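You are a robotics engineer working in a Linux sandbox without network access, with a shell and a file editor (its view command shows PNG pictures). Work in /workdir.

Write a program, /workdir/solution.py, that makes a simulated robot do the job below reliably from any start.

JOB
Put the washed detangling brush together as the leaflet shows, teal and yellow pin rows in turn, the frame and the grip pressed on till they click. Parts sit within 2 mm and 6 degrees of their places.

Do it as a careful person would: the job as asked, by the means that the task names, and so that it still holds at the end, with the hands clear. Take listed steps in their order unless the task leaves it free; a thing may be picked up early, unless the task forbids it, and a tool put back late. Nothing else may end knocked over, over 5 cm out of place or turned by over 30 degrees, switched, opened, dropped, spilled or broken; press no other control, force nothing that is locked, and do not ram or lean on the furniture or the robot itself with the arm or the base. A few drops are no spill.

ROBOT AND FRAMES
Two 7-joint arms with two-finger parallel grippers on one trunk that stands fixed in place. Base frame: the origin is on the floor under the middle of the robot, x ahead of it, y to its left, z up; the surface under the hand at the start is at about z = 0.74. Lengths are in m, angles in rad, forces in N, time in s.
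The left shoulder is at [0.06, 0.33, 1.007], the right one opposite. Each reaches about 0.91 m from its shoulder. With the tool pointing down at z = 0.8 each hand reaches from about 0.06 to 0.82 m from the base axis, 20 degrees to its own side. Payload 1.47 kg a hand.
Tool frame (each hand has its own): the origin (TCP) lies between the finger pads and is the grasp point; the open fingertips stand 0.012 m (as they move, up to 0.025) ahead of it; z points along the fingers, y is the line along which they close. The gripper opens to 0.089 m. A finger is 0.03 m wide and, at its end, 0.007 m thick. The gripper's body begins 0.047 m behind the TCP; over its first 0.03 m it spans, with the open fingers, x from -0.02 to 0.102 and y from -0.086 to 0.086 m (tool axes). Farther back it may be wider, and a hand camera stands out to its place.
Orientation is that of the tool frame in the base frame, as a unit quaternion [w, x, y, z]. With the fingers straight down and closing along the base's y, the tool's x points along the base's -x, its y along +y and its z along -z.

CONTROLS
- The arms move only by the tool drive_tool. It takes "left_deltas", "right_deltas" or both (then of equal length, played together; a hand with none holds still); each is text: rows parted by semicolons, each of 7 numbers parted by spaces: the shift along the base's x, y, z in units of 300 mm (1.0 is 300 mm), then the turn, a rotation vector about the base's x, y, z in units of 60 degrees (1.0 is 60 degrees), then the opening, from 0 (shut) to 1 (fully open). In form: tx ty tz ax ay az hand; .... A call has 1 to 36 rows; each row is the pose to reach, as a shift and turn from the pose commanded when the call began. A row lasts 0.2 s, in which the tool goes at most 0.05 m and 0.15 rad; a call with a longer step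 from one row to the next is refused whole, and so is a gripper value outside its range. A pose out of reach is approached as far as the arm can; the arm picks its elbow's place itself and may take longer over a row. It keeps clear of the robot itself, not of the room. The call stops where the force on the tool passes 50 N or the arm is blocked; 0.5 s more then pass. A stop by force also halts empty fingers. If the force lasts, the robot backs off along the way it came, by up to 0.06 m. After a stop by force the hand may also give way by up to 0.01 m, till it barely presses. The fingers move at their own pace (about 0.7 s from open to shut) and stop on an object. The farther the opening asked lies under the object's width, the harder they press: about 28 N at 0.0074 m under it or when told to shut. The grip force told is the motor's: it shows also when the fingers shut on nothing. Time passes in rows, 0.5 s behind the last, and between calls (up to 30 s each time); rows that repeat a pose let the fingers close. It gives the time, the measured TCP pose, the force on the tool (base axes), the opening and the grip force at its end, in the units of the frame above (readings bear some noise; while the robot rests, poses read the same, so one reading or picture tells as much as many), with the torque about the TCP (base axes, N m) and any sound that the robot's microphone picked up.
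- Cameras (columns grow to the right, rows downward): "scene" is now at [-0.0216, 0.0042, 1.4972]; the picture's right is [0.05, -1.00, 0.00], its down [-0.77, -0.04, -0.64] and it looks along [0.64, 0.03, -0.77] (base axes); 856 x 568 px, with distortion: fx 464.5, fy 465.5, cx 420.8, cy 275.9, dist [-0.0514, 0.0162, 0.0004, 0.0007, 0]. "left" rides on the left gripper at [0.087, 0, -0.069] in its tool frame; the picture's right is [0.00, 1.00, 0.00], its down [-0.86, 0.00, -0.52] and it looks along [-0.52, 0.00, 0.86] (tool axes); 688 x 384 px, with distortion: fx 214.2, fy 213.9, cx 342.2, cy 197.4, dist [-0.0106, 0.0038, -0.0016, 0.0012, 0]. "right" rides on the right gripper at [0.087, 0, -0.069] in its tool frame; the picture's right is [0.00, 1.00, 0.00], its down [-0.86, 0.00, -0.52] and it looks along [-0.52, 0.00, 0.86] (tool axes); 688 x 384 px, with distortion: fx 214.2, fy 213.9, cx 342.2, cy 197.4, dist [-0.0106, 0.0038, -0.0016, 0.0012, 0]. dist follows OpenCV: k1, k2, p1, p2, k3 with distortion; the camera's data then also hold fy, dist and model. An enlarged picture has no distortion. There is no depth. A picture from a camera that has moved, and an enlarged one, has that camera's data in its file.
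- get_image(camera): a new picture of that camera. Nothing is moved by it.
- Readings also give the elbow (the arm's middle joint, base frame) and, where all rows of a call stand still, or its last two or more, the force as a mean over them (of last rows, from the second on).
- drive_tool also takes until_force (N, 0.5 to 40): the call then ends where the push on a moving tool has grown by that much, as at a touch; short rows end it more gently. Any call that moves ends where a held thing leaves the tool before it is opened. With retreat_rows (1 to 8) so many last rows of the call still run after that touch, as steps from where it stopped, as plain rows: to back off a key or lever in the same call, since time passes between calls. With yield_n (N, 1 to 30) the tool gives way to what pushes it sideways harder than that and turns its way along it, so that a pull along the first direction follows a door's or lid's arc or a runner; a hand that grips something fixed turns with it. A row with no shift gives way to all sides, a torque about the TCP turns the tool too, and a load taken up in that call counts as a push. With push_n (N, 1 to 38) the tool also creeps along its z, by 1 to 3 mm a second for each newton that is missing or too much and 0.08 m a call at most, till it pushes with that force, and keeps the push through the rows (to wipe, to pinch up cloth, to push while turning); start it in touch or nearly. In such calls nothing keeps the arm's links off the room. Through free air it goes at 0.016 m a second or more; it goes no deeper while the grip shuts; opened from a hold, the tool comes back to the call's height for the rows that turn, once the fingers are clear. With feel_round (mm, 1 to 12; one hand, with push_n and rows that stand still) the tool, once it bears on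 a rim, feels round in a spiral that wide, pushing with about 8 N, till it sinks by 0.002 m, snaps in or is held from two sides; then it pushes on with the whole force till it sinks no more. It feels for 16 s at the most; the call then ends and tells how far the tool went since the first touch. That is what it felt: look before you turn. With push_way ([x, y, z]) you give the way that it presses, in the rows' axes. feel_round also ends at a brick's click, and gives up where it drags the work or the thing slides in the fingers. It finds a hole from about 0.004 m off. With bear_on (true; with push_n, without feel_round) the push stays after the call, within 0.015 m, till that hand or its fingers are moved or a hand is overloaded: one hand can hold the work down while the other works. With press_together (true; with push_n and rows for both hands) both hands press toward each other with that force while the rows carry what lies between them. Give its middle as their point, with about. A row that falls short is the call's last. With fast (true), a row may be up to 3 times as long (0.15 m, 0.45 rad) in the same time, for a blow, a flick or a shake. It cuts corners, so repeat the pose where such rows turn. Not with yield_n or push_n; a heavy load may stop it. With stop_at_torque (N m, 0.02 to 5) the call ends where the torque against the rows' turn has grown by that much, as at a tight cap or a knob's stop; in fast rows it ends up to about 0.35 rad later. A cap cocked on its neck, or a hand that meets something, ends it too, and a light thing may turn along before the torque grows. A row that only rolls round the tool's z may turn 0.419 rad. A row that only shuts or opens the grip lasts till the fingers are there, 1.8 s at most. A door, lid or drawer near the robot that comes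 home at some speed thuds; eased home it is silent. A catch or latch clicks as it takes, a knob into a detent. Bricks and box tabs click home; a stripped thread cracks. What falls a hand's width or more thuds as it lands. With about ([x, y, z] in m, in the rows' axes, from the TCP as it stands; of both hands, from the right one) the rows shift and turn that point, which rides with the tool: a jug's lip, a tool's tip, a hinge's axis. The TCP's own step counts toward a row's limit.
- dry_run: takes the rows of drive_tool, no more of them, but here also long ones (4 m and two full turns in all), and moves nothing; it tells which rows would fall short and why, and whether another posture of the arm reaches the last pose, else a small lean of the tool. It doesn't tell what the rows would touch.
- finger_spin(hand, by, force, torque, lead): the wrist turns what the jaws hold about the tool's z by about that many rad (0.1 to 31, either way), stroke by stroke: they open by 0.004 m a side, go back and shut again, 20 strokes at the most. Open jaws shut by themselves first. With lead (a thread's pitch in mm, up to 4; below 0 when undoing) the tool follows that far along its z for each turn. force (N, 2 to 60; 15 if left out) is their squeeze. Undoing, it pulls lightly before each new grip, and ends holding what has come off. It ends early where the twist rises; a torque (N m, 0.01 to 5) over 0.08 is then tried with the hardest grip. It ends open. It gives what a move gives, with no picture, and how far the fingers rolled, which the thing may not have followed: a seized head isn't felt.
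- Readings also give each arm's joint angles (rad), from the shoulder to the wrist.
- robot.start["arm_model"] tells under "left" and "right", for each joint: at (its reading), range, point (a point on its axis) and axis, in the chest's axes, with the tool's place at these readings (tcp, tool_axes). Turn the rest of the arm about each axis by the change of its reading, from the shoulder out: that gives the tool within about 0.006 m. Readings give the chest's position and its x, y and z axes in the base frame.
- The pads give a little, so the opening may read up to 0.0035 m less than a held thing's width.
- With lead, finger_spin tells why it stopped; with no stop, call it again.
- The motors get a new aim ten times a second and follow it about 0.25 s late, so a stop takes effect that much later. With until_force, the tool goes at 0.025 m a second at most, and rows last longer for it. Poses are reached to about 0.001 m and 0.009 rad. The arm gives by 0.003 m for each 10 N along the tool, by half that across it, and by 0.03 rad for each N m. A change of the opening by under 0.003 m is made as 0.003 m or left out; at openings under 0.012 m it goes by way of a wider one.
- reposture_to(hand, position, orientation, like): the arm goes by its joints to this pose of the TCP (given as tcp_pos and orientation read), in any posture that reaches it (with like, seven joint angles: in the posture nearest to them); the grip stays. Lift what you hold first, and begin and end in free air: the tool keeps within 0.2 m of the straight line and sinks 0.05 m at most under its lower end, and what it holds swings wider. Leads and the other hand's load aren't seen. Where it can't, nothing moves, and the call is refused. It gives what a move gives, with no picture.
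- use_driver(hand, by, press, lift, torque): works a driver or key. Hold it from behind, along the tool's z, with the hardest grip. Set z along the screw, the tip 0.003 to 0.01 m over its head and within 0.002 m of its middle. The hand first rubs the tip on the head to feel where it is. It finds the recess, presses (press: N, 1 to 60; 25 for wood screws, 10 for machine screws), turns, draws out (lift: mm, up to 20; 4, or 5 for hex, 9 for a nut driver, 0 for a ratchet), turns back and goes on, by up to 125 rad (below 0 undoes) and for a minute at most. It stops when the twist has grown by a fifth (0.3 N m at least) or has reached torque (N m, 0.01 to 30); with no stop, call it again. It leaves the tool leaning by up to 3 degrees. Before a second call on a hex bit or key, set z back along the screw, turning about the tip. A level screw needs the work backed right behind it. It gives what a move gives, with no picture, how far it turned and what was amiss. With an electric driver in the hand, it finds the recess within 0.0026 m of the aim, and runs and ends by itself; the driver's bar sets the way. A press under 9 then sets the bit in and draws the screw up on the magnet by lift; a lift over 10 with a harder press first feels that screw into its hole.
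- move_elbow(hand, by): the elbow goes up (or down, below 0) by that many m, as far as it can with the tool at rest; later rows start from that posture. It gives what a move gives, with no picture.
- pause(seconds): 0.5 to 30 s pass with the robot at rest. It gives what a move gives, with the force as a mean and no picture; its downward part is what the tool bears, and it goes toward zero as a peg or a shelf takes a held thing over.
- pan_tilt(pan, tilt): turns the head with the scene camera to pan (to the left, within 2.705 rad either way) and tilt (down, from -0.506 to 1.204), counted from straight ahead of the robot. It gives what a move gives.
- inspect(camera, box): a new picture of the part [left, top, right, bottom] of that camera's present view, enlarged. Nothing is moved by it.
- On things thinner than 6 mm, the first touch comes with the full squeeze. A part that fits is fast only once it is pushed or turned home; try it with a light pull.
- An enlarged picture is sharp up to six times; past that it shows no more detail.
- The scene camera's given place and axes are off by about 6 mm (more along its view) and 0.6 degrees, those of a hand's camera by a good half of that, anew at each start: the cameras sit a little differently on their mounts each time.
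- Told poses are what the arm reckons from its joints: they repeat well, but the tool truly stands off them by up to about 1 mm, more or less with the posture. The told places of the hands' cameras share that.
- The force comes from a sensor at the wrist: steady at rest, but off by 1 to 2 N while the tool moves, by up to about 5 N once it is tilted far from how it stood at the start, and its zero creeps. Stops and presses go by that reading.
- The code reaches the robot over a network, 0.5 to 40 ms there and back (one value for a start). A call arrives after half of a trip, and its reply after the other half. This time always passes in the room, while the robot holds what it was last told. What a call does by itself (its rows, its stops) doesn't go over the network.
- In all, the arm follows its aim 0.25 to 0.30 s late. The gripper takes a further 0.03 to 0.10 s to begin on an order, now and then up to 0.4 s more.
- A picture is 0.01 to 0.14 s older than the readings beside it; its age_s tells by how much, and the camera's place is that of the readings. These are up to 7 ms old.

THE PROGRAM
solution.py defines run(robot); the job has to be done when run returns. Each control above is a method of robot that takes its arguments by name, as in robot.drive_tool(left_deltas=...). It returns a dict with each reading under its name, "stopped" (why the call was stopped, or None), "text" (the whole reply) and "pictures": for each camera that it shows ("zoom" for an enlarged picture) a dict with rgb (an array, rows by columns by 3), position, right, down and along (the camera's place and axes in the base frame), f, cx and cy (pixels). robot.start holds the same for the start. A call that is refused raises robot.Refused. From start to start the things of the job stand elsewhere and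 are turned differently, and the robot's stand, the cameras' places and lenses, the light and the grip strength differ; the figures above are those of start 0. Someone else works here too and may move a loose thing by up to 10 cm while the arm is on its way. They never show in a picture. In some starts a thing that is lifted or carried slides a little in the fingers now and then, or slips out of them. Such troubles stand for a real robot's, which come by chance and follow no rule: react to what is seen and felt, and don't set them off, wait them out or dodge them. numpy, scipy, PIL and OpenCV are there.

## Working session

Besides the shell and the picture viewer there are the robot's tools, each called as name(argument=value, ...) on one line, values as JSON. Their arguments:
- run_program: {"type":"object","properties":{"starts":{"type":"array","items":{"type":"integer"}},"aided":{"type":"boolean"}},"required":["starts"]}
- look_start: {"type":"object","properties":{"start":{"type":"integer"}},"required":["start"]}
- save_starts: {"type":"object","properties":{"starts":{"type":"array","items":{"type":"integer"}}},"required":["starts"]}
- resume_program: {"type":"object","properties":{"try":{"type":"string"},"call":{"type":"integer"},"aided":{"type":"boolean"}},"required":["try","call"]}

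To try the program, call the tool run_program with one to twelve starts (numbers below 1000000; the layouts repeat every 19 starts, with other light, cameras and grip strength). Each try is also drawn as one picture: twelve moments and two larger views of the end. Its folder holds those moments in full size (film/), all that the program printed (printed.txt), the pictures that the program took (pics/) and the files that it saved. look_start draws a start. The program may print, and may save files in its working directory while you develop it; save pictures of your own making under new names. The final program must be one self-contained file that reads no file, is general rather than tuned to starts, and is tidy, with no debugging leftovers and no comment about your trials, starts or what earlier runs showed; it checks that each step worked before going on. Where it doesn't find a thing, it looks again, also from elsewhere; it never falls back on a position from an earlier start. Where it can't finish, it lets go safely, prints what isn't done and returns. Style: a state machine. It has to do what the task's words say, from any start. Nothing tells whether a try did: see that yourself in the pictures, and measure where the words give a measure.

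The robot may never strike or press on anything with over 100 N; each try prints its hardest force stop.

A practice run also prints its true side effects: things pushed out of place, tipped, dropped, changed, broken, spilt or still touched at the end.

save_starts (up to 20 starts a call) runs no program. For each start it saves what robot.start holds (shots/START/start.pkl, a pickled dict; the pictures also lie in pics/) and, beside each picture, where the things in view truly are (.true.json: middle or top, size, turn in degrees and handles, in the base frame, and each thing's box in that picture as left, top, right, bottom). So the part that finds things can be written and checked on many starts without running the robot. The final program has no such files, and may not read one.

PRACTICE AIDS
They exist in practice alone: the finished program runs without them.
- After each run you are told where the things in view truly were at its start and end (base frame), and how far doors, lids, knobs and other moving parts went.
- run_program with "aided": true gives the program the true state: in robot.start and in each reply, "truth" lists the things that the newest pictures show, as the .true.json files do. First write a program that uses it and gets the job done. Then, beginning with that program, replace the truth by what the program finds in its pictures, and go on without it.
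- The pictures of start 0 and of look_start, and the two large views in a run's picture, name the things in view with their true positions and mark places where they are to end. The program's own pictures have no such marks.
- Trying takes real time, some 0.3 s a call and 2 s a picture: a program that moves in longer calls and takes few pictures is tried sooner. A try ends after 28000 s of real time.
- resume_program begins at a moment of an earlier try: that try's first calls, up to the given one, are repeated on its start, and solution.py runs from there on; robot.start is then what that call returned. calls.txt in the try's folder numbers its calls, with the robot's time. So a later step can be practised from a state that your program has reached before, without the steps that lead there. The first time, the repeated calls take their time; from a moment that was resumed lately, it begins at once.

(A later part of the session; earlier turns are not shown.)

```bash
cd /workdir; cat src/c_hand.py
```

```text
# ---------------------------------------------------------------- hands

OPEN = 0.089
TRAVEL = TABLE + 0.11
REACH = 0.70
FINGER_WIDTH = 0.03
FINGER_STEP = 8 * MM        # this far from its tip a finger gets too thick to go between two rows
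BODY = np.array([(-0.02, 0.086, -0.047), (-0.02, -0.086, -0.047), (0.02, 0.086, -0.047), (0.02, -0.086, -0.047),
                 (0.105, 0.035, -0.047), (0.105, -0.035, -0.047), (0.11, 0.035, -0.09), (0.11, -0.035, -0.09),
                 (-0.045, 0.045, -0.15), (-0.045, -0.045, -0.15)])


class Trouble(Exception):
    """A move or a look did not go as it should."""


class OutOfReach(Trouble):
    """A move fell short."""


def tool_yaw(pose):
    """A tool's turn about the vertical; at 0 its camera is on the robot's side."""
    _, _, z, w = Rotation.from_matrix((pose @ DOWN)[:3, :3]).as_quat()
    return 2 * np.arctan2(z, w)


def raised(pose, by):
    return shift(z=by) @ pose


class Hand:
    """One arm with its gripper and its camera."""

    def __init__(self, robot, sign):
        self.robot, self.sign = robot, sign
        self.side = "left" if sign == LEFT else "right"
        self.shoulder = np.array([0.06, 0.33 * self.sign, 1.007])
        self.home = shift(0.25, 0.6 * self.sign, 1.08) @ turn(z=self.sign * np.pi / 2) @ DOWN
        self.read(robot.start)
        self.aim, self.opening = self.pose, OPEN
        self.lens = robot.get_image(camera=self.side)["pictures"][self.side]
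        self.mount = inverse(self.pose) @ camera_pose(self.lens)
        self.correction = np.eye(4)

    def read(self, reply):
        w, x, y, z = reply[self.side + "_orientation"]
        self.pose = shift(*reply[self.side + "_tcp_pos"])
        self.pose[:3, :3] = Rotation.from_quat([x, y, z, w]).as_matrix()
        self.force = np.array(reply[self.side + "_force"])
        self.gap = reply[self.side + "_finger_gap"]
        self.roll = reply[self.side + "_joint angles"][6]
        self.reply = reply

    def heard_click(self):
        return any(word in str(self.reply.get("heard")) for word in ("snap", "click"))

    def wrist(self, pose):
        """Where the wrist is, seen from the shoulder."""
        return apply(pose, (0, 0, -0.247)) - self.shoulder

    def bearing(self, pose):
        x, y, _ = self.wrist(pose)
        return np.arctan2(y, x)

    def twist(self, pose):
        """About how far a pose turns the last joint from the middle of its range."""
        return wrap(tool_yaw(pose) - self.bearing(pose) - np.pi)

    def strain(self, pose):
        """Grows from 0 as a pose nears the end of the arm's reach, the trunk, or the end of the last joint's range."""
        x, y, _ = wrist = self.wrist(pose)
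        cramped = max(0.0, 0.24 - x) + max(0.0, -self.sign * y - 0.42)
        return (max(0.0, length(wrist) - REACH) / 0.005 + cramped / 0.02
                + max(0.0, abs(self.twist(pose)) - 2.3) ** 2 / 0.1)

    def path(self, target, step):
        """Poses from the last aim to the target, turning the way round that the last joint allows."""
        start = self.aim
        yaw = wrap(tool_yaw(target) - tool_yaw(start))
        if abs(yaw) > 0.5:
            now = self.sign * self.roll + wrap(self.twist(start) - self.sign * self.roll)
            wanted = self.twist(target) - now + self.bearing(target) - self.bearing(start)
            yaw = wanted + wrap(yaw - wanted)
        way, rest = (target - start)[:3, 3], six_of(inverse(turn(z=yaw) @ start) @ target)[3:]
        count = int(max(length(way) / step, (abs(yaw) + length(rest)) / 0.14)) + 1
        return [shift(*start[:3, 3] + way * k) @ turn(z=yaw * k) @ shift(*-start[:3, 3]) @ start @ turn(*rest * k)
                for k in np.arange(1, count + 1) / count]

    def drive(self, poses, **options):
        """Plays the poses; tells why they were stopped, if they were."""
        while poses:
            rows = []
            for pose in poses[:36]:
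                rotation = six_of(pose @ inverse(self.aim))[3:]
                if rows and length(rotation) > 2.9:
                    break
                rows.append([*(pose - self.aim)[:3, 3] / 0.3, *rotation / (60 * DEG), self.opening / OPEN])
            text = ";".join(" ".join("%.6f" % value for value in row) for row in rows)
            self.read(self.robot.drive_tool(**{self.side + "_deltas": text}, **options))
            self.aim, poses = poses[len(rows) - 1], poses[len(rows):]
            if self.reply["stopped"]:
                self.aim = self.pose
                return self.reply["stopped"]
        return None

    def error(self, target):
        """The distance to a target, with each degree counted as 0.7 mm."""
        six = six_of(inverse(self.pose) @ target)
        return length(six[:3]) + 0.04 * length(six[3:])

    def move(self, target, step=0.04):
        """Goes through free air. What stays off the target shows how far the arm's own aim is from ours."""
        for _ in range(3):
            stop = self.drive(self.path(target, step))
            if stop and not (self.opening and "left the tool" in stop):
                raise Trouble(stop)
            if self.error(target) < 1.5 * MM:
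                self.aim = target @ motion(0.25 * six_of(inverse(target) @ self.pose))
                return
            self.aim = self.pose
        if self.error(target) > 3 * MM:
            raise OutOfReach("the %s hand does not get there" % self.side)

    def travel(self, target):
        """Goes to the target by a way that passes above everything on the table."""
        here, there = self.aim[2, 3], target[2, 3]
        if length((target - self.aim)[:2, 3]) > 0.025 or abs(wrap(tool_yaw(target) - tool_yaw(self.aim))) > 0.35:
            if here < TRAVEL - 0.01:
                self.move(raised(self.aim, TRAVEL - here), 0.02)
            if there < TRAVEL - 0.01:
                self.move(raised(target, TRAVEL - there))
        self.move(target, 0.04 if there > TRAVEL - 0.01 else 0.02)

    def park(self):
        if self.error(self.home) > 0.02:
            self.travel(self.home)

    def feel(self, target, force, step=1.5 * MM):
        """Goes to the target until it meets something with that force; tells whether it did."""
        return bool(self.drive(self.path(target, step), until_force=force))

    def set_opening(self, opening):
        if opening != self.opening:
            self.opening = opening
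            self.drive([self.aim])

    def viewing(self, point, distance, yaw, pitch=0.0):
        """A pose with the camera looking at a point; yaw and pitch count from the way out from the shoulder."""
        outward = np.arctan2(*(point - self.shoulder)[1::-1])
        tool = turn(z=outward) @ turn(y=-pitch) @ turn(z=yaw) @ DOWN
        return shift(*point - apply(tool @ self.mount, (0, 0, distance))) @ tool

    def fingers(self):
        return fingers_shape(self.gap), self.pose

    def look(self, points):
        """An enlarged view of the points."""
        box = box_around(self.lens, self.pose @ self.mount @ self.correction, points)
        picture = self.robot.inspect(camera=self.side, box=box)["pictures"]["zoom"]
        return View(picture, self.correction, [self.fingers()])

    def calibrate(self, back):
        """Finds how the camera truly sits, from views of the brush back on the table; returns the back's pose."""
        head = np.array([(x, y, z) for x in (-0.07, 0.08) for y in (-0.042, 0.042) for z in (0, 0.015)])
        views = []
        for yaw, distance in ((90, 0.21), (90, 0.145), (180, 0.145), (180, 0.21), (270, 0.21), (270, 0.145)):
            self.travel(self.viewing(apply(back, (0, 0, 0)), distance, yaw * DEG))
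            view = self.look(apply(back, head) if views else BACK.corners(back, 0.02))
            if views:
                found = [measure(view, BACK, back, Slack(4, 6, 2, 1.5))]
            else:
                found = detect(view, BACK, back[:3, 3])
            if not found or not found[0].good:
                return None
            back = found[0].pose
            views.append((view.told, view.to_camera @ back))

        def back_at(x):
            return shift(x[6], x[7], TABLE) @ turn(z=x[8])

        def misfit(x):
            errors = [six_of(inverse(back_at(x)) @ told @ motion(x[:6]) @ seen) / MM
                      * (1, 1, 1 if seen[2, 3] < 0.17 else 0.2, 0.02, 0.02, 0.05) for told, seen in views]
            return np.r_[np.ravel(errors), x[:6] * 30]

        start = np.r_[six_of(self.correction), back[:2, 3], heading(back)]
        result = least_squares(misfit, start, loss="soft_l1", f_scale=0.5, x_scale=0.01)
        if np.abs(result.fun).max() > 1.5:
            return None
        self.correction = motion(result.x[:6])
        return back_at(result.x)


class Grasp:
    """A way to take a part. held: the part's pose in the tool frame; width: what the fingers shut on."""

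    def __init__(self, kind, quarters, yaw, pitch=0.0):
        """From above, for a part rolled by so many quarter turns; yaw is the tool's, from the part's length."""
        roll = turn(x=quarters * np.pi / 2)
        size = np.abs(roll[:3, :3] @ kind.shape.size)
        self.upright = quarters % 4 == 0
        self.by_ends = abs(np.sin(yaw)) > 0.5
        self.width = size[0] if self.by_ends else size[1]
        bite = kind.bite if self.upright else min(size[2] - 1 * MM, 10 * MM)
        corner = FINGER_WIDTH / 2 * abs(np.sin(pitch))
        bite -= corner if self.upright else max(0.0, corner - (size[2] - 1 * MM - bite))
        x = kind.grasp_x * (1 if kind is BACK else np.cos(yaw))
        tips = shift(x, 0, size[2] / 2 - bite) @ turn(z=yaw) @ DOWN @ turn(y=pitch)
        origin = shift(*kind.shape.middle * (0, 1, 1))
        self.held = inverse(origin @ inverse(roll) @ tips @ shift(z=-tip_reach(self.width)))
        self.pitch, self.bite = pitch, bite
        self.passable = self.by_ends and pitch == 0 and self.held[0, 2] < 0.5

    def tool(self, part):
        return part @ inverse(self.held)


def quarters_of(pose, up=UP):
    """By how many quarter turns about its length a part is rolled."""
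    _, y, z = up @ pose[:3, :3]
    return round(np.arctan2(y, z) / (np.pi / 2))


def grasps(kind, pose):
    quarters = quarters_of(pose)
    yaws = (0, 180) if quarters == 0 else (90, 270) if kind in ROWS else (0, 90, 180, 270)
    return [Grasp(kind, quarters, yaw * DEG, pitch * DEG) for yaw in yaws for pitch in range(-24, 25, 6)]
```

```bash
cd /workdir; cat src/d_job.py
```

```text
# ---------------------------------------------------------------- the job

SITE = (0.38, 0.0)
PAD_SEAT = shift(z=8 * MM)
HOVER = 0.045
TRIES = 12
PUSHES = (30, 40, 40, None)     # the forces to try for a click; the last is the arm's own limit


class Step:
    """A part and its seat, given in the frame of the back."""

    def __init__(self, kind, seat, words):
        self.kind, self.seat, self.words = kind, seat, words
        self.base = PAD if kind in ROWS else BACK
        self.tries = self.pushes = 0
        self.loose = kind in (FRAME, GRIP)      # till it has clicked


def leaflet():
    def row(kind, slot):
        seat = shift((slot - 4) * SLOT_PITCH * MM, 0, 11 * MM) @ turn(z=np.pi / 2)
        return Step(kind, seat, "%s in slot %d" % (kind.name, slot))

    return [Step(BACK, np.eye(4), "brush back laid out"), Step(PAD, PAD_SEAT, "pad in the back"),
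            *[row(TEAL_ROW, slot) for slot in (1, 3, 5, 7)], *[row(YELLOW_ROW, slot) for slot in (2, 4, 6)],
            Step(FRAME, shift(z=15 * MM), "frame pressed on"),
            Step(GRIP, shift(RECESS_X * MM, 0, 8 * MM), "grip pressed in")]


def square(middle, reach):
    return middle + [(x, y, 0) for x in (-reach, reach) for y in (-reach, reach)]


def nearest_twin(kind, pose, model):
    """Of a symmetrical part's two equal poses, the one that is turned most like the model."""
    return pose @ HALF_TURN if kind is not BACK and pose[:3, 0] @ model[:3, 0] < 0 else pose


def offset_from(kind, pose, seat):
    """A part's shift and turn from its seat."""
    return six_of(inverse(seat) @ nearest_twin(kind, pose, seat))


def sits_at(kind, pose, seat):
    offset = offset_from(kind, pose, seat)
    return length(offset[:2]) < 2 * MM and abs(offset[2]) < 3 * MM and length(offset[3:]) < 5 * DEG


class Job:
    """The state machine. Each state is a method that returns the next one."""

    def __init__(self, robot):
        self.robot = robot
        self.hands = {sign: Hand(robot, sign) for sign in (LEFT, RIGHT)}
        self.hand = self.hands[LEFT]
        self.todo, self.done = leaflet(), []
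        self.survey = None
        self.site = None        # where the back is laid
        self.brush = None       # the back's pose
        self.part = None        # the pose of the part of this step, while it lies somewhere
        self.grasp = None       # how the working hand holds it, while it does
        self.placed = False     # whether it has been let go in its seat
        self.leads = {step.kind: [] for step in self.todo}      # places to look for each kind
        self.spares = {step.kind: [] for step in self.todo}     # poses of further parts that were seen

    def run(self):
        state = self.find
        while state:
            try:
                state = state()
            except (Trouble, self.robot.Refused):
                state = self.retry(self.recover)
        self.leave()

    def retry(self, state):
        """The state to go on with after a setback, as long as this step has tries left."""
        self.step.tries += 1
        return state if self.step.tries < TRIES else None

    def leave(self):
        """Lays down what is held, clears the hands away and tells what is left to do."""
        actions = [self.put_aside, self.open_hands] if self.grasp else []
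        for action in actions + [self.hand.park, self.other_hand.park]:
            with suppress(Trouble, self.robot.Refused):
                action()
        if self.todo:
            print("Not done: " + "; ".join(step.words for step in self.todo))

    # ---- what is known

    @property
    def step(self):
        return self.todo[0]

    @property
    def kind(self):
        return self.step.kind

    @property
    def other_hand(self):
        return self.hands[-self.hand.sign]

    def carried(self):
        """What is on the back so far, in its frame."""
        return [(step.kind.shape, step.seat) for step in self.done if step.kind is not BACK]

    def assembly(self, without=None):
        """The brush as far as it is built."""
        return [(step.kind.shape, self.brush @ step.seat) for step in self.done if step is not without]

    def in_hand(self):
        return [(self.kind.shape, self.hand.pose @ self.grasp.held)] if self.grasp else []

    def known(self, kind):
        """The things that are not to be taken for a loose part of this kind."""
        return self.in_hand() + ([] if kind is BACK else self.assembly())

    def use(self, hand):
        self.hand = hand
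        self.other_hand.park()

    def awkwardness(self, hand, tool):
        return hand.strain(tool) + self.survey.overreach(apply(tool, BODY)) / 0.01

    def spare_place(self):
        """Bare table beside the brush, for laying a part down or passing it on."""
        brush = [apply(self.brush, (x, 0, 0)) for x in np.arange(-0.05, 0.17, 0.03)]
        return self.survey.free_place((0.40, -0.17), [(0, 0)], 0.07, brush)

    # ---- looking

    def take_survey(self):
        for hand in self.hands.values():
            hand.park()
        self.robot.pan_tilt(pan=0.2, tilt=0.88)
        self.survey = Survey(View(self.robot.inspect(camera="scene", box=[80, 60, 776, 520])["pictures"]["zoom"]))
        if self.site is None:
            xy = self.survey.free_place(SITE, [(0, y) for y in (-0.04, 0.05, 0.15)], 0.07)
            self.site = shift(*xy, TABLE) @ turn(z=np.pi / 2)

    def places_to_search(self, kind):
        """Where the part was last seen, where the head camera sees its like, and then the whole table."""
        leads = self.leads[kind]
        last = leads[0] if leads else np.array([0.5, 0.2 * kind.side, BOARD])
        grid = [np.array([x, y, BOARD]) for x in (0.36, 0.54, 0.72) for y in np.arange(-0.4, 0.65, 0.2)]
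        while leads:
            yield leads.pop(0)
        self.take_survey()
        for place in self.survey.spots(kind, self.known(kind))[:5] + sorted(grid, key=lambda p: length(p - last)):
            leads.append(place)
            while leads:
                yield leads.pop(0)

    def go_to_see(self, kind, place):
        """Brings a hand's camera over a place; tells whether that could be done."""
        hands = [self.hand] if self.grasp else [self.hands[kind.side], self.hands[-kind.side]]
        options = [(hand, hand.viewing(place, 0.22, yaw * DEG, pitch * DEG), order + pitch / 15)
                   for order, hand in zip((0, 4), hands) for pitch in (0, 12, 24, 36)
                   for yaw in (180, 135, 225, 90, 270, 50, 310)]
        hand, tool, _ = min(options, key=lambda o: self.awkwardness(*o[:2]) + o[2])
        if self.awkwardness(hand, tool) > 6:
            return False
        self.use(hand)
        if not self.grasp:
            hand.opening = OPEN
        try:
            hand.travel(tool)
        except OutOfReach:
            pass
        return True

    def search(self, kind):
        """The sightings of a kind at the first place that has any."""
        visited = []
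        for place in self.places_to_search(kind):
            if any(length((place - p)[:2]) < 0.04 for p in visited) or not self.go_to_see(kind, place):
                continue
            visited.append(place)
            view = self.hand.look(square(place, 0.15))
            found = spots(view, kind, self.known(kind), place[:2] - 0.2, place[:2] + 0.2, 1.5 * MM)
            for spot in sorted(found[:4 if kind.colour else 1], key=lambda p: length(p - place))[:2]:
                sightings = self.sight(kind, square(spot, 0.6 * length(kind.shape.size) + 0.015))
                if sightings:
                    return sightings
                if kind.colour and len(visited) < 30:
                    self.leads[kind].append(spot)
        return []

    def sight(self, kind, points):
        """The loose parts of a kind in a view of the points, the nearest to their middle first."""
        view, middle = self.hand.look(points), np.mean(points, 0)
        sightings = detect(view, kind, middle, self.known(kind), self.carried() if kind is BACK else ())
        return sorted(sightings, key=lambda s: length(kind.middle(s.pose) - middle))

    def measure_brush(self, view, others):
        """Brings the brush's pose up to date from the part that this step builds on; tells whether it is there."""
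        step = next(step for step in self.done if step.kind is self.step.base)
        guess = levelled(shift(z=TABLE - self.brush[2, 3]) @ self.brush) @ step.seat
        sighting = measure(view, step.kind, guess, Slack(1, 2.5, 2, 0.4), self.assembly(without=step) + others)
        if sighting.good:
            self.brush = sighting.pose @ inverse(step.seat)
        return sighting.good

    # ---- handling

    def holds(self):
        return self.hand.gap > max(self.grasp.width - 6 * MM, 0.3 * MM)

    def choose_grasp(self):
        def cost(option):
            hand, grasp = option
            tool = grasp.tool(self.part)
            return (max(self.awkwardness(hand, tool), self.awkwardness(hand, tool @ shift(z=-HOVER)))
                    + abs(grasp.pitch) / (8 * DEG) + 4 * (hand.sign != self.kind.side) - 2 * grasp.passable
                    + 0.1 * abs(hand.twist(tool)))

        return min(((hand, grasp) for hand in self.hands.values() for grasp in grasps(self.kind, self.part)), key=cost)

    def seat(self):
        """Where the held part belongs, turned the way that suits the arm."""
        seat = self.brush @ self.step.seat
        return min((seat, seat @ HALF_TURN), key=lambda s: abs(self.hand.twist(self.grasp.tool(s))))

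    def tool_over(self, seat, height):
        """The tool pointing down above a seat, its fingers closing across the part."""
        tools = [pose @ shift(z=height) @ DOWN for pose in (seat, seat @ HALF_TURN)]
        return min(tools, key=lambda tool: abs(self.hand.twist(tool)))

    def put_aside(self):
        """Sets the held part down on bare table; one that lies on its side, the way round that suits a hand-over."""
        hand, kind, grasp = self.hand, self.kind, self.grasp
        if kind is BACK:
            self.part = self.site
        else:
            attitude = turn(x=quarters_of(grasp.held, -UP) * np.pi / 2)
            options = [kind.resting(attitude, yaw, self.spare_place(), TABLE) for yaw in (0, np.pi)]
            self.part = min(options, key=lambda p: 10 * p[1, 2] * hand.sign + abs(hand.twist(grasp.tool(p))))
        tool = grasp.tool(self.part)
        hand.travel(raised(tool, 0.015))
        hand.feel(raised(tool, -8 * MM), 4)

    def release(self, opening):
        self.hand.set_opening(min(opening, OPEN))
        self.grasp = None
        self.hand.move(self.hand.aim @ shift(z=-0.025), 0.008)

    def open_hands(self):
        self.release(self.grasp.width + 0.02)

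    # ---- states

    def find(self):
        self.placed = False
        if self.spares[self.kind]:
            self.part = self.spares[self.kind].pop(0)
            return self.pick
        sightings = self.search(self.kind)
        if not sightings:
            return None
        self.part = sightings[0].pose
        return self.pick

    def find_brush(self):
        self.leads[BACK] = [BACK.middle(self.brush)]
        sightings = self.search(BACK)
        if not sightings:
            return None
        self.brush = sightings[0].pose
        return self.retry(self.carry if self.grasp else self.check)

    def pick(self):
        kind = self.kind
        if kind is not BACK and sits_at(kind, self.part, self.brush @ self.step.seat):
            return self.retry(self.check)
        hand, grasp = self.choose_grasp()
        self.use(hand)
        hand.opening = OPEN
        hand.travel(grasp.tool(self.part) @ shift(z=-HOVER))
        self.leads[kind] = [kind.middle(self.part)]
        sightings = self.sight(kind, kind.corners(self.part, 0.012))
        if not sightings:
            return self.retry(self.find)
        self.spares[kind] = [s.pose for s in sightings[1:] if s.good]
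        expected, self.part = self.part, nearest_twin(kind, sightings[0].pose, self.part)
        change = six_of(inverse(expected) @ self.part)
        if length(change[:3]) > 0.02 or length(change[3:]) > 20 * DEG:
            return self.retry(self.pick)
        hand.opening = min(grasp.width + 0.018, OPEN)
        hand.move(grasp.tool(self.part) @ shift(z=-grasp.bite - 6 * MM), 0.012)
        view = hand.look(kind.corners(self.part, 0.008))
        sighting = measure(view, kind, self.part, Slack(1.5, 2, 2, 1.5), self.assembly())
        if not sighting.good or length(kind.middle(sighting.pose) - kind.middle(self.part)) > 3 * MM:
            return self.retry(self.pick)
        self.part = sighting.pose
        if kind is BACK:
            self.part = view.moved_along_sight(self.part[:3, 3], TABLE - kind.corners(self.part)[:, 2].min()) @ self.part
        tool = grasp.tool(self.part)
        if hand.feel(tool, 6) and hand.error(tool) > 2.5 * MM:
            raise Trouble("the fingers meet something")
        hand.set_opening(0.0)
        self.grasp = grasp
        grasp.held = inverse(hand.pose) @ self.part
        if not self.holds() or hand.gap > grasp.width + 2 * MM:
            return self.retry(self.let_go)
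        hand.move(raised(hand.aim, 0.02), 0.005)
        return self.carry

    def carry(self):
        if not self.holds():
            return self.let_go
        if self.kind is not BACK and self.grasp.upright:
            return self.align
        return self.hand_over if self.grasp.passable else self.lay_down

    def lay_down(self):
        self.put_aside()
        if not self.holds():
            return self.retry(self.let_go)
        self.open_hands()
        return self.calibrate if self.kind is BACK else self.pick

    def let_go(self):
        self.leads[self.kind], self.spares[self.kind] = [np.r_[self.hand.pose[:2, 3], BOARD]], []
        self.open_hands()
        return self.find

    def calibrate(self):
        for hand in (self.hand, self.other_hand):
            self.use(hand)
            hand.set_opening(OPEN)
            self.brush = hand.calibrate(self.part)
            if self.brush is None:
                self.leads[BACK] = [BACK.middle(self.part)]
                return self.retry(self.find)
        return self.next_step

    def hand_over(self):
        giver, taker, kind = self.hand, self.other_hand, self.kind
        tool = turn(x=-giver.sign * np.pi / 4) @ turn(z=-giver.sign * np.pi / 2) @ DOWN
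        tool = shift(*np.r_[self.spare_place(), TABLE + 0.09] - kind.middle(tool @ self.grasp.held)) @ tool
        giver.travel(tool)
        if not self.holds():
            return self.retry(self.let_go)
        part = giver.pose @ self.grasp.held
        options = [Grasp(kind, quarters_of(part, -tool[:3, 0]), yaw) for yaw in (0, np.pi)]
        grasp = min(options, key=lambda g: abs(taker.twist(g.tool(part))))
        taker.set_opening(grasp.width + 0.04)
        taker.travel(grasp.tool(part) @ shift(z=-0.08))
        taker.move(grasp.tool(part) @ shift(z=-0.035), 0.015)
        view = taker.look(kind.corners(part, 0.012))
        sighting = measure(view, kind, part, Slack(1.5, 3, 8, 1.5, tool[:3, 1]), [giver.fingers()])
        if not sighting.good:
            raise Trouble("the part is not seen in the other hand")
        target = grasp.tool(sighting.pose)
        taker.opening = grasp.width + 0.012
        taker.move(target @ shift(z=-grasp.bite - 4 * MM), 0.01)
        if taker.feel(target, 5):
            raise Trouble("the fingers meet something")
        taker.set_opening(0.0)
        grasp.held = inverse(taker.pose) @ sighting.pose
        self.release(self.grasp.width + 0.014)
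        giver.move(giver.aim @ shift(z=-0.04), 0.02)
        self.grasp = grasp
        self.use(taker)
        return self.carry

    def align(self):
        hand, kind, grasp = self.hand, self.kind, self.grasp
        held = grasp.held
        for height in (0.038, kind.depth + 5 * MM):
            seat = self.seat()
            hand.travel(grasp.tool(raised(seat, height)))
            if not self.holds():
                return self.retry(self.let_go)
            part = hand.pose @ held
            base = self.step.base.corners(self.brush) if kind is not GRIP else kind.corners(seat, 0.02)
            view = hand.look(np.vstack([kind.corners(part, 0.006), base]))
            still, slid = (measure(view, kind, part, Slack(0.7, across, about, 0.7, hand.pose[:3, 1]), self.assembly())
                           for across, about in ((0.5, 0.7), (3, 6)))
            sighting = slid if slid.score > still.score + 0.08 else still
            if not sighting.likely:
                return self.retry(self.lay_down)
            grasp.held = inverse(hand.pose) @ sighting.pose
            if not self.measure_brush(view, self.in_hand()):
                return self.find_brush
        return self.insert

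    def insert(self):
        hand, kind, grasp, seat = self.hand, self.kind, self.grasp, self.seat()
        hand.move(grasp.tool(raised(seat, kind.depth + 2 * MM)), 0.005)
        end = grasp.tool(seat)
        if kind is YELLOW_ROW:
            end[2, 3] = seat[2, 3] + TEAL_ROW.height - FINGER_STEP + tip_reach(hand.gap)
        hand.feel(raised(end, -2 * MM), 8)
        if hand.pose[2, 3] - end[2, 3] > (1.5 * MM if kind is YELLOW_ROW else kind.depth - 1 * MM):
            hand.move(raised(hand.aim, 0.012), 0.005)
            return self.retry(self.lay_down if self.step.tries % 2 else self.align)
        self.placed = True
        self.release(hand.gap + (4 * MM if kind in ROWS else 0.012))
        return self.check

    def check(self):
        hand, kind, step = self.hand, self.kind, self.step
        self.placed = True
        seat = self.brush @ step.seat
        hand.opening = OPEN
        hand.travel(self.tool_over(seat, kind.height + 0.02 + tip_reach(OPEN)))
        view = hand.look(kind.corners(seat, 0.02))
        if not self.measure_brush(view, [(kind.shape, seat)]):
            return self.find_brush
        sighting = measure(view, kind, self.brush @ step.seat, Slack(2, 1.6, 3, 3), self.assembly())
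        if not (sighting.good and sits_at(kind, sighting.pose, self.brush @ step.seat)):
            self.leads[kind], self.spares[kind] = [kind.middle(seat)], []
            return self.retry(self.find)
        return self.press if step.loose else self.next_step

    def press(self):
        hand, kind, step = self.hand, self.kind, self.step
        if step.pushes == len(PUSHES):
            return None
        opening = 0.048 if kind is FRAME else 0.0
        tool = self.tool_over(self.brush @ step.seat, kind.height + tip_reach(opening))
        hand.set_opening(opening)
        hand.move(raised(tool, 6 * MM), 0.008)
        force, step.pushes = PUSHES[step.pushes], step.pushes + 1
        hand.drive(hand.path(raised(tool, -0.029), 1 * MM), **{"until_force": force} if force else {})
        step.loose = not hand.heard_click()
        hand.move(raised(hand.aim, 0.025), 0.008)
        return self.check

    def next_step(self):
        self.done.append(self.todo.pop(0))
        return self.find if self.todo else None

    def recover(self):
        hand = self.hand
        if self.grasp and not self.holds():
            return self.let_go
        hand.drive(hand.path(raised(hand.aim, 0.03), 0.01))
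        return self.carry if self.grasp else self.check if self.placed else self.find


def run(robot):
    Job(robot).run()
```

```bash
cd /workdir; cat src/z_dev.py; cat devlib.py; cat summ.py; cat t4.py; ls runs | tail -20; nproc; free -g
```

```text
# ================================================================ DEV ONLY
ONLY = ONLY_LIST
import pickle, os, time, functools, traceback
_log = open("log.txt", "w") if os.path.basename(os.getcwd())[:3].isdigit() else open("/tmp/log.txt", "w")
np.set_printoptions(precision=1, suppress=True, linewidth=250)
_G = dict(n=0, view=None, fits=[], truth=None, job=None, t=0, depth=0)
_NAMES = {"brush back": "brush back", "slotted pad": "slotted pad", "teal pin row": "long pin row", "yellow pin row": "short pin row", "frame": "grey frame", "handle grip": "handle grip"}
_KINDS = [BACK, PAD, TEAL_ROW, YELLOW_ROW, FRAME, GRIP]
def say(*a):
    print(*a, file=_log, flush=True)
def _flush():
    v = _G["view"]
    if v is None: return
    im = np.clip(v.image[..., ::-1] * 1.4, 0, 255).astype(np.uint8).copy()
    cs, _ = cv2.findContours(v.paint(v.fingers).astype(np.uint8), cv2.RETR_LIST, cv2.CHAIN_APPROX_SIMPLE)
    cv2.drawContours(im, cs, -1, (255, 100, 0), 1)
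    for s, others in _G["fits"]:
        P = s.kind.shape.points[v.edge_points(s.kind.shape, s.pose, others)]
        for u in v.pixels(apply(s.pose, P)): cv2.circle(im, tuple(int(a) for a in np.clip(u, -999, 999) * 16), 8, (0, 0, 255) if s.good else (255, 0, 255), -1, cv2.LINE_AA, 4)
    cv2.putText(im, "%d %s" % (v.n, v.label), (4, 16), 0, 0.55, (255, 255, 255), 1, cv2.LINE_AA)
    os.makedirs("ov", exist_ok=True); cv2.imwrite("ov/%03d.jpg" % v.n, im)
    pickle.dump(dict(picture=v.picture, correction=inverse(v.told) @ v.pose, fingers=v.finger_args, calls=v.calls, truth=v.truth, label=v.label), open("ov/%03d.pkl" % v.n, "wb"))
    _G["view"], _G["fits"] = None, []
def _pack(x):
    if isinstance(x, Kind): return ("KIND", _KINDS.index(x))
    if isinstance(x, Shape):
        k = [k for k in _KINDS if k.shape is x]
        return ("SHAPE", _KINDS.index(k[0])) if k else ("FINGERS", x.gap)
    if isinstance(x, Slack): return ("SLACK", x.along, x.across, x.about, x.off, x.axis)
    if isinstance(x, (list, tuple)): return [_pack(i) for i in x]
    return x
_fs = fingers_shape
def fingers_shape(gap):
    s = _fs(gap); s.gap = gap; return s
_vi = View.__init__
def _view_init(self, picture, correction=np.eye(4), fingers=()):
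    _flush(); _vi(self, picture, correction, fingers)
    _G["n"] += 1; self.n, self.picture, self.calls, self.truth, self.label = _G["n"], picture, [], _G["truth"], _G.get("label", "")
    self.finger_args = _pack(list(fingers)); _G["view"] = self
View.__init__ = _view_init
def _desc(s):
    text = "%s %s y%.1f l%.1f s%.2f c%.2f" % (s.kind.name, s.kind.middle(s.pose) * 1e3, heading(s.pose) / DEG, lean(s.pose) / DEG, s.support, s.cover)
    T = [t["centre"] for t in _G["truth"] or [] if t["name"] == _NAMES[s.kind.name]]
    if T:
        d = s.kind.middle(s.pose) - T; text += " err %s" % (d[length(d, axis=1).argmin()] * 1e3)
    return text + ("" if s.good else " BAD")
def _wrap_vision(name, others_at):
    f = globals()[name]
    def g(view, *a, **k):
        _G["depth"] += 1
        try: r = f(view, *a, **k)
        finally: _G["depth"] -= 1
        if not _G["depth"]:
            view.calls.append((name, _pack(a), k)); others = a[others_at] if len(a) > others_at else ()
            for s in (r if isinstance(r, list) else [r]):
                say("      v%d %s %s" % (view.n, name, _desc(s)))
                if view is _G["view"]: _G["fits"].append((s, others))
            if r == []: say("      v%d %s %s: none" % (view.n, name, a[0].name))
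        return r
    globals()[name] = g
_wrap_vision("fit", 3); _wrap_vision("measure", 3); _wrap_vision("detect", 2)
_feel = Hand.feel
def _feel2(self, target, force, *a, **k):
    r = _feel(self, target, force, *a, **k)
    say("      feel %s %gN -> %s left %s f %s gap %.1f" % (self.side, force, r, (self.pose - target)[:3, 3] * 1e3, self.force, self.gap * 1e3)); return r
Hand.feel = _feel2
_cal = Hand.calibrate
def _cal2(self, back):
    r = _cal(self, back); c = six_of(self.correction)
    say("      calib", self.side, c[:3] * 1e3, (c[3:] / DEG).round(2).tolist(), None if r is None else (r[:3, 3] * 1e3, round(heading(r) / DEG, 2)), "res %.2f" % _G.get("res", -1)); return r
Hand.calibrate = _cal2
_lsq = least_squares
def least_squares(*a, **k):
    r = _lsq(*a, **k); _G["res"] = np.abs(r.fun).max(); return r
class _Robot:
    def __init__(self, robot): self._r = robot; self.start = robot.start; self.Refused = robot.Refused; self.count = 0
    def __getattr__(self, name):
        def call(**k):
            self.count += 1; _G["call"] = self.count
            d = getattr(self._r, name)(**k)
            if d.get("pictures"): _G["truth"] = d.get("truth")
            _G["t"] = d.get("t", _G["t"])
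            extra = [l for l in d["text"].split("\n") if not l.startswith(("left_", "right_", "chest", "head", "t:", "left joints", "right joints")) and "changed by as much" not in l]
            if extra and name not in ("inspect", "get_image"): say("      >>", " | ".join(extra)[:300])
            return d
        return call
def _wrap_state(name):
    f = getattr(Job, name)
    def g(self):
        h = self.hand; _G["label"] = "%s %s" % (name, self.step.words if self.todo else "")
        say("%5.0f c%d %s [%s] try %s %s gap %.1f" % (_G["t"], _G.get("call", 0), name.upper(), self.step.words if self.todo else "", self.step.tries if self.todo else "", h.side, h.gap * 1e3))
        try: return f(self)
        except Exception as e:
            say("      !!", type(e).__name__, e)
            if not isinstance(e, Trouble): traceback.print_exc(file=_log); _log.flush()
            raise
    g.__name__ = name; setattr(Job, name, g)
for _name in STATE_NAMES:
    _wrap_state(_name)
def _judge(job):
    T = _G["truth"] or []; B = [t for t in T if t["name"] == "brush back"]
    if not B: return
    back = shift(*B[0]["centre"]) @ turn(z=B[0]["yaw"] * DEG) @ shift(*-BACK.shape.middle); out = []
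    for s in leaflet()[1:]:
        want = s.kind.middle(back @ s.seat); C = [t for t in T if t["name"] == _NAMES[s.kind.name]]
        if not C: out.append("%s unseen" % s.words); continue
        t = min(C, key=lambda t: length(t["centre"] - want)); d = (t["centre"] - want) * 1e3
        if length(d[:2]) > 2.2 or not -1.2 < d[2] < 0.7 or t["tilt"] > 4: out.append("%s off %s tilt %s" % (s.words, d, t["tilt"]))
    say("JUDGE", out or "all in place")
def run(robot):
    t0 = time.process_time()
    try:
        job = _G["job"] = Job(_Robot(robot))
        if ONLY: job.todo = [s for s in job.todo if s.kind.name.split()[-1] in ONLY]
        job.run()
        _G["truth"] = job.robot.inspect(camera="scene", box=[200, 200, 650, 500]).get("truth"); _judge(job)
        say('END todo', [s.words for s in job.todo])
    finally:
        _flush(); say("cpu %.0f" % (time.process_time() - t0))
import pickle,time,glob,json,sys
exec(''.join(open('/workdir/src/'+f).read() for f in ('a_shapes.py','b_vision.py','c_hand.py','d_job.py')))
np.set_printoptions(precision=2,suppress=True,linewidth=200)
NAMES={'brush back':BACK,'slotted pad':PAD,'long pin row':TEAL_ROW,'short pin row':YELLOW_ROW,'grey frame':FRAME,'handle grip':GRIP}
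KINDS=[BACK,PAD,TEAL_ROW,YELLOW_ROW,FRAME,GRIP]
def unpack(x):
    if isinstance(x,tuple):
        if x[0]=='KIND': return KINDS[x[1]]
        if x[0]=='SHAPE': return KINDS[x[1]].shape
        if x[0]=='FINGERS': return fingers_shape(x[1])
        if x[0]=='SLACK': return Slack(*x[1:])
    if isinstance(x,list): return [unpack(i) for i in x]
    return x
def load(run,n):
    d=pickle.load(open(glob.glob(f'/workdir/runs/{run}*/ov/{n:03d}.pkl')[0] if not str(run).startswith('/') else run,'rb'))
    v=View(d['picture'],d['correction'],unpack(d['fingers'])); v.truth=d['truth']; v.label=d['label']; v.raw=d['picture']['rgb']
    v.calls=[(name,unpack(a),k) for name,a,k in d['calls']]
    return v
def redo(v,i=0):
    name,a,k=v.calls[i]; r=globals()[name](v,*a,**k); others=a[2 if name=='detect' else 3] if len(a)>(2 if name=='detect' else 3) else ()
    return (r if isinstance(r,list) else [r]),others
def overlay(view,sights,others=(),sc=1,gain=1.4,crop=None):
    im=cv2.resize(np.clip(view.raw[...,::-1]*gain,0,255).astype(np.uint8),None,fx=sc,fy=sc,interpolation=cv2.INTER_CUBIC)
    cs,_=cv2.findContours(view.paint(view.fingers).astype(np.uint8),cv2.RETR_LIST,cv2.CHAIN_APPROX_SIMPLE)
    cv2.drawContours(im,[(c*sc).astype(np.int32) for c in cs],-1,(255,100,0),1)
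    for s in sights:
        P=s.kind.shape.points[view.edge_points(s.kind.shape,s.pose,others)]
        for u in view.pixels(apply(s.pose,P)): cv2.circle(im,tuple(int(a) for a in ((u+0.5)*sc-0.5)*16),8,(0,0,255),-1,cv2.LINE_AA,4)
    if crop is not None: im=im[int(crop[1]*sc):int(crop[3]*sc),int(crop[0]*sc):int(crop[2]*sc)]
    return im
def sheet(ims,cols,out='/workdir/pics/a.png'):
    h=max(i.shape[0] for i in ims); w=max(i.shape[1] for i in ims); rows=-(-len(ims)//cols); S=np.zeros((rows*h,cols*w,3),np.uint8)
    for k,i in enumerate(ims): S[k//cols*h:k//cols*h+i.shape[0],k%cols*w:k%cols*w+i.shape[1]]=i
    cv2.imwrite(out,S)
def truth_of(v,kind): return [t for t in v.truth or [] if NAMES.get(t['name']) is kind]
def desc(s,v=None):
    e=''
    if v is not None and truth_of(v,s.kind):
        d=s.kind.middle(s.pose)-[t['centre'] for t in truth_of(v,s.kind)]; e=' err %s'%(d[length(d,axis=1).argmin()]*1e3).round(1)
    return '%s %s y%.1f l%.1f s%.2f c%.2f%s'%(s.kind.name,(s.kind.middle(s.pose)*1e3).round(1),heading(s.pose)/DEG,lean(s.pose)/DEG,s.support,s.cover,e)
import sys,glob,re
for d in sorted(glob.glob('/workdir/runs/%s_start*'%sys.argv[1]),key=lambda d:int(d.split('start')[-1])):
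    try: L=open(d+'/log.txt').read().split('\n')
    except FileNotFoundError: print(d,'no log'); continue
    st=[(i,re.match(r'\s*(\d+) c(\d+) (\w+) \[(.*)\] try (\d*)',l)) for i,l in enumerate(L)]; st=[(i,m) for i,m in st if m]
    print('==',d.split('/')[-1],'t',st[-1][1][1],'|',' '.join(l[:90] for l in L if l.startswith(('END','JUDGE','cpu'))),'| snaps',sum('heard: snap' in l for l in L),'presses',sum(m[3]=='PRESS' for i,m in st))
    seen={}
    for (i,a),(j,b) in zip(st,st[1:]):
        ev=[l.strip()[:110] for l in L[i:j] if ('!!' in l and 'stopped in' not in l) or ('>>' in l and 'heard: snap' not in l)]
        key=(a[3],a[4],b[3],str(ev)[:12])
        if not ((a[4]==b[4] and a[5]!=b[5]) or ev): continue
        seen[key]=seen.get(key,0)+1
        if seen[key]<=2: print('   L%d c%s %s [%s] -> %s try %s'%(i+1,a[2],a[3],a[4][:24],b[3],b[5]),'; '.join(ev).replace('the commanded pose is now the measured one','').replace('stopped in ',''))
from devlib import *
import os
R={}
for run in sorted(glob.glob('runs/017_start*')):
    seen=set()
    for f in sorted(glob.glob(run+'/ov/*.pkl')):
        d=pickle.load(open(f,'rb'))
        if not (d['label'].startswith('check') and 'row' in d['label']) or d['label'] in seen: continue
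        seen.add(d['label']); v=load(os.path.abspath(f),0); name,a,k=v.calls[1]; kind,seat,_,others=a
        for tag,P in (('true',seat),('8up',shift(z=-0.008)@seat),('4up',shift(z=-0.004)@seat),('tilt+',seat@shift(z=-.004)@turn(y=.19)),('tilt-',seat@shift(z=-.004)@turn(y=-.19))):
            s=measure(v,kind,P,Slack(0.5,0.5,1.5,1),others); o=offset_from(kind,s.pose,P)
            R.setdefault((kind.name,tag),[]).append((s.support,s.cover,length(o[:2])*1e3,abs(o[2])*1e3,length(o[3:])/DEG,s.likely and sits_at(kind,s.pose,P),s.good and sits_at(kind,s.pose,P)))
for k,a in R.items():
    a=np.array(a,float); print(k,len(a),'min',a.min(0)[:5],'med',np.median(a,0)[:5],'max',a.max(0)[:5],'accepted',a[:,5:].mean(0))
008_start0
009_start0
010_start0
011_start0
012_start0
012_start8
013_start0
014_start8
015_start0
016_start0
016_start1
016_start8
017_start1
017_start2
017_start3
017_start4
017_start5
017_start6
017_start7
017_start9
2
               total        used        free      shared  buff/cache   available
Mem:               3           0           3           0           0           3
Swap:              0           0           0
```

View /workdir/start0/pics/000_scene.png

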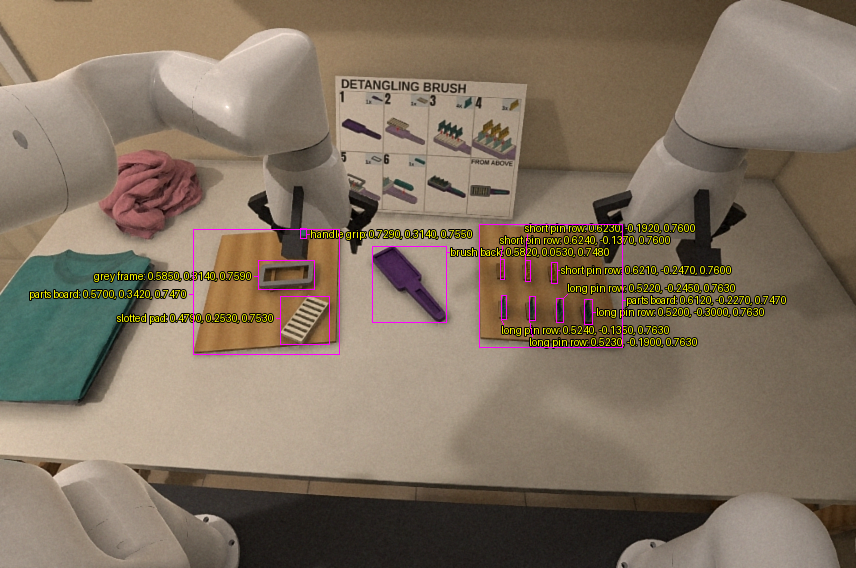

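```bash
cd /workdir; grep -n -B3 -A3 "left the tool" runs/009_start0/log.txt runs/01[1-7]_start*/log.txt | grep -E "left the tool|c[0-9]+ [A-Z]" | cut -c1-200 | head -70
```

```text
runs/009_start0/log.txt-176-  292 c215 CARRY [yellow pin row in slot 2] try 0 right gap 4.4
runs/009_start0/log.txt-177-  292 c215 ALIGN [yellow pin row in slot 2] try 0 right gap 4.4
runs/009_start0/log.txt:178:      >> stopped in row 7 (right hand): the held thing left the tool; the commanded pose is now the measured one
runs/009_start0/log.txt:179:      !! Trouble stopped in row 7 (right hand): the held thing left the tool; the commanded pose is now the measured one
runs/009_start0/log.txt-180-  294 c217 RECOVER [yellow pin row in slot 2] try 0 right gap 0.0
runs/009_start0/log.txt-181-  296 c218 CARRY [yellow pin row in slot 2] try 1 right gap 0.0
runs/009_start0/log.txt-182-  296 c218 LET_GO [yellow pin row in slot 2] try 1 right gap 0.0
runs/009_start0/log.txt-208-  333 c248 CARRY [yellow pin row in slot 4] try 0 right gap 4.4
runs/009_start0/log.txt-209-  333 c248 ALIGN [yellow pin row in slot 4] try 0 right gap 4.4
runs/009_start0/log.txt:210:      >> stopped in row 4 (right hand): the held thing left the tool; the commanded pose is now the measured one
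runs/009_start0/log.txt:211:      !! Trouble stopped in row 4 (right hand): the held thing left the tool; the commanded pose is now the measured one
runs/009_start0/log.txt-212-  335 c250 RECOVER [yellow pin row in slot 4] try 0 right gap 0.0
runs/009_start0/log.txt-213-  336 c251 CARRY [yellow pin row in slot 4] try 1 right gap 0.0
runs/009_start0/log.txt-214-  336 c251 LET_GO [yellow pin row in slot 4] try 1 right gap 0.0
runs/009_start0/log.txt:266:      >> stopped in row 5 (right hand): the held thing left the tool; the commanded pose is now the measured one
runs/009_start0/log.txt:267:      !! Trouble stopped in row 5 (right hand): the held thing left the tool; the commanded pose is now the measured one
runs/009_start0/log.txt-268-  440 c334 RECOVER [yellow pin row in slot 6] try 1 right gap 0.0
runs/009_start0/log.txt-269-  442 c335 CARRY [yellow pin row in slot 6] try 2 right gap 0.0
runs/009_start0/log.txt-270-  442 c335 LET_GO [yellow pin row in slot 6] try 2 right gap 0.0
runs/012_start0/log.txt-7-   23 c17 CARRY [brush back laid out] try 0 left gap 59.8
runs/012_start0/log.txt-8-   23 c17 LAY_DOWN [brush back laid out] try 0 left gap 59.8
runs/012_start0/log.txt:9:      >> stopped in row 12 (left hand): the held thing left the tool; the commanded pose is now the measured one
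runs/012_start0/log.txt:10:      !! Trouble stopped in row 12 (left hand): the held thing left the tool; the commanded pose is now the measured one
runs/012_start0/log.txt-11-   27 c19 RECOVER [brush back laid out] try 0 left gap 0.0
runs/012_start0/log.txt-12-   27 c19 LET_GO [brush back laid out] try 0 left gap 0.0
runs/012_start0/log.txt-13-   30 c21 FIND [brush back laid out] try 1 left gap 79.6
runs/012_start0/log.txt-52-  126 c96 INSERT [pad in the back] try 0 left gap 47.9
runs/012_start0/log.txt:53:      >> stopped in row 4 (left hand): the held thing left the tool; the commanded pose is now the measured one
runs/012_start0/log.txt:55:      >> stopped in row 2 (left hand): the held thing left the tool; the commanded pose is now the measured one
runs/012_start0/log.txt:56:      !! Trouble stopped in row 2 (left hand): the held thing left the tool; the commanded pose is now the measured one
runs/012_start0/log.txt-57-  130 c99 RECOVER [pad in the back] try 0 left gap 0.0
runs/012_start0/log.txt-58-  130 c99 LET_GO [pad in the back] try 0 left gap 0.0
runs/012_start0/log.txt-59-  133 c101 FIND [pad in the back] try 1 left gap 68.0
runs/012_start0/log.txt-311-  479 c373 GIVE_UP [frame pressed on] try 8 left gap 59.8
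runs/012_start0/log.txt-312-  479 c373 FINISH [frame pressed on] try 8 left gap 59.8
runs/012_start0/log.txt:313:      >> stopped in row 3 (left hand): the held thing left the tool; the commanded pose is now the measured one
runs/012_start0/log.txt:314:      !! Trouble stopped in row 3 (left hand): the held thing left the tool; the commanded pose is now the measured one
runs/012_start0/log.txt-315-  480 c374 RECOVER [frame pressed on] try 8 left gap 0.0
runs/012_start0/log.txt-316-  480 c374 LET_GO [frame pressed on] try 8 left gap 0.0
runs/012_start0/log.txt-317-  483 c376 GIVE_UP [frame pressed on] try 9 left gap 79.9
runs/013_start0/log.txt:53:      >> stopped in row 7 (left hand): the held thing left the tool; the commanded pose is now the measured one
runs/013_start0/log.txt:76:stopped in row 7 (left hand): the held thing left the tool; the commanded pose is now the measured one
runs/015_start0/log.txt:22:      >> stopped in row 3 (left hand): the held thing left the tool; the commanded pose is now the measured one
runs/017_start3/log.txt-199-  368 c274 CARRY [yellow pin row in slot 4] try 0 right gap 4.4
runs/017_start3/log.txt-200-  368 c274 ALIGN [yellow pin row in slot 4] try 0 right gap 4.4
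runs/017_start3/log.txt:201:      >> stopped in row 3 (right hand): the held thing left the tool; the commanded pose is now the measured one
runs/017_start3/log.txt:202:      !! Trouble stopped in row 3 (right hand): the held thing left the tool; the commanded pose is now the measured one
runs/017_start3/log.txt-203-  370 c275 RECOVER [yellow pin row in slot 4] try 1 right gap 0.0
runs/017_start3/log.txt-204-  370 c275 LET_GO [yellow pin row in slot 4] try 1 right gap 0.0
runs/017_start3/log.txt-205-  372 c277 FIND [yellow pin row in slot 4] try 1 right gap 24.8
runs/017_start3/log.txt-213-  385 c288 CARRY [yellow pin row in slot 4] try 1 right gap 4.4
runs/017_start3/log.txt-214-  385 c288 ALIGN [yellow pin row in slot 4] try 1 right gap 4.4
runs/017_start3/log.txt:215:      >> stopped in row 6 (right hand): the held thing left the tool; the commanded pose is now the measured one
runs/017_start3/log.txt:216:      !! Trouble stopped in row 6 (right hand): the held thing left the tool; the commanded pose is now the measured one
runs/017_start3/log.txt-217-  387 c290 RECOVER [yellow pin row in slot 4] try 2 right gap 0.0
runs/017_start3/log.txt-218-  387 c290 LET_GO [yellow pin row in slot 4] try 2 right gap 0.0
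runs/017_start3/log.txt-219-  390 c292 FIND [yellow pin row in slot 4] try 2 right gap 24.8
runs/017_start4/log.txt:32:      >> stopped in row 5 (left hand): the held thing left the tool; the commanded pose is now the measured one
runs/017_start4/log.txt:33:      !! Trouble stopped in row 5 (left hand): the held thing left the tool; the commanded pose is now the measured one
runs/017_start4/log.txt-34-  117 c77 RECOVER [pad in the back] try 1 left gap 20.5
runs/017_start4/log.txt-35-  117 c77 LET_GO [pad in the back] try 1 left gap 20.5
runs/017_start4/log.txt-36-  120 c79 FIND [pad in the back] try 1 left gap 68.0
runs/017_start4/log.txt-244-  434 c325 CARRY [frame pressed on] try 0 left gap 60.0
runs/017_start4/log.txt-245-  434 c325 ALIGN [frame pressed on] try 0 left gap 60.0
runs/017_start4/log.txt:246:      >> stopped in row 15 (left hand): the held thing left the tool; the commanded pose is now the measured one
runs/017_start4/log.txt:247:      !! Trouble stopped in row 15 (left hand): the held thing left the tool; the commanded pose is now the measured one
runs/017_start4/log.txt-248-  439 c327 RECOVER [frame pressed on] try 1 left gap 0.0
runs/017_start4/log.txt-249-  439 c327 LET_GO [frame pressed on] try 1 left gap 0.0
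runs/017_start4/log.txt-250-  442 c329 FIND [frame pressed on] try 1 left gap 80.0
runs/017_start5/log.txt-32-  120 c78 CARRY [pad in the back] try 0 left gap 48.0
```

```bash
cd /workdir; ls runs/017_start3; head -c 1500 runs/017_start3/calls.txt; echo; cat runs/017_start3/printed.txt | head -30 | cut -c1-250
```

```text
calls.txt
film
film.png
log.txt
ov
pics
printed.txt
solution.py
1 0.1 s get_image
2 0.1 s get_image
3 3.1 s drive_tool
4 6.1 s drive_tool
5 7.1 s pan_tilt
6 7.1 s inspect
7 12.5 s drive_tool
8 12.5 s inspect
9 12.6 s inspect
10 15.8 s drive_tool
11 17.8 s drive_tool
12 17.8 s inspect
13 19.8 s drive_tool
14 19.8 s inspect
15 22.7 s drive_tool
16 24.6 s drive_tool
17 26.1 s drive_tool
18 27.5 s drive_tool
19 32.1 s drive_tool
20 33.5 s drive_tool
21 36.2 s drive_tool
22 37.4 s drive_tool
23 38.7 s drive_tool
24 39.7 s drive_tool
25 40.9 s drive_tool
26 41.7 s drive_tool
27 46.4 s drive_tool
28 48.6 s drive_tool
29 48.6 s inspect
30 50.3 s drive_tool
31 51.5 s drive_tool
32 51.5 s inspect
33 53.3 s drive_tool
34 56.2 s drive_tool
35 57.4 s drive_tool
36 57.4 s inspect
37 59.2 s drive_tool
38 60.0 s drive_tool
39 60.0 s inspect
40 63.7 s drive_tool
41 63.7 s inspect
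42 65.2 s drive_tool
43 66.4 s drive_tool
44 66.4 s inspect
45 68.3 s drive_tool
46 72.3 s drive_tool
47 76.3 s drive_tool
48 76.3 s inspect
49 78.0 s drive_tool
50 79.9 s drive_tool
51 79.9 s inspect
52 82.5 s drive_tool
53 85.4 s drive_tool
54 86.8 s drive_tool
55 86.8 s inspect
56 88.6 s drive_tool
57 89.4 s drive_tool
58 89.4 s inspect
59 93.0 s drive_tool
60 93.0 s inspect
61 94.4 s drive_tool
62 95.6 s drive_tool
63 95.6 s inspect
64 97.5 s drive_tool
65 101.5 s drive_tool
66 102.5 s pan_tilt
67 102.5 s inspect
68 106.4 s drive_tool
69 106.4 s inspect
70 106.7 s inspect
71 112.0 s drive_tool
72 112.9 s drive_tool
73 113.0 s inspect
74 118.0 s drive_tool
75 118.0 s inspect
7
Not done: yellow pin row in slot 4; yellow pin row in slot 6; frame pressed on; grip pressed in
```

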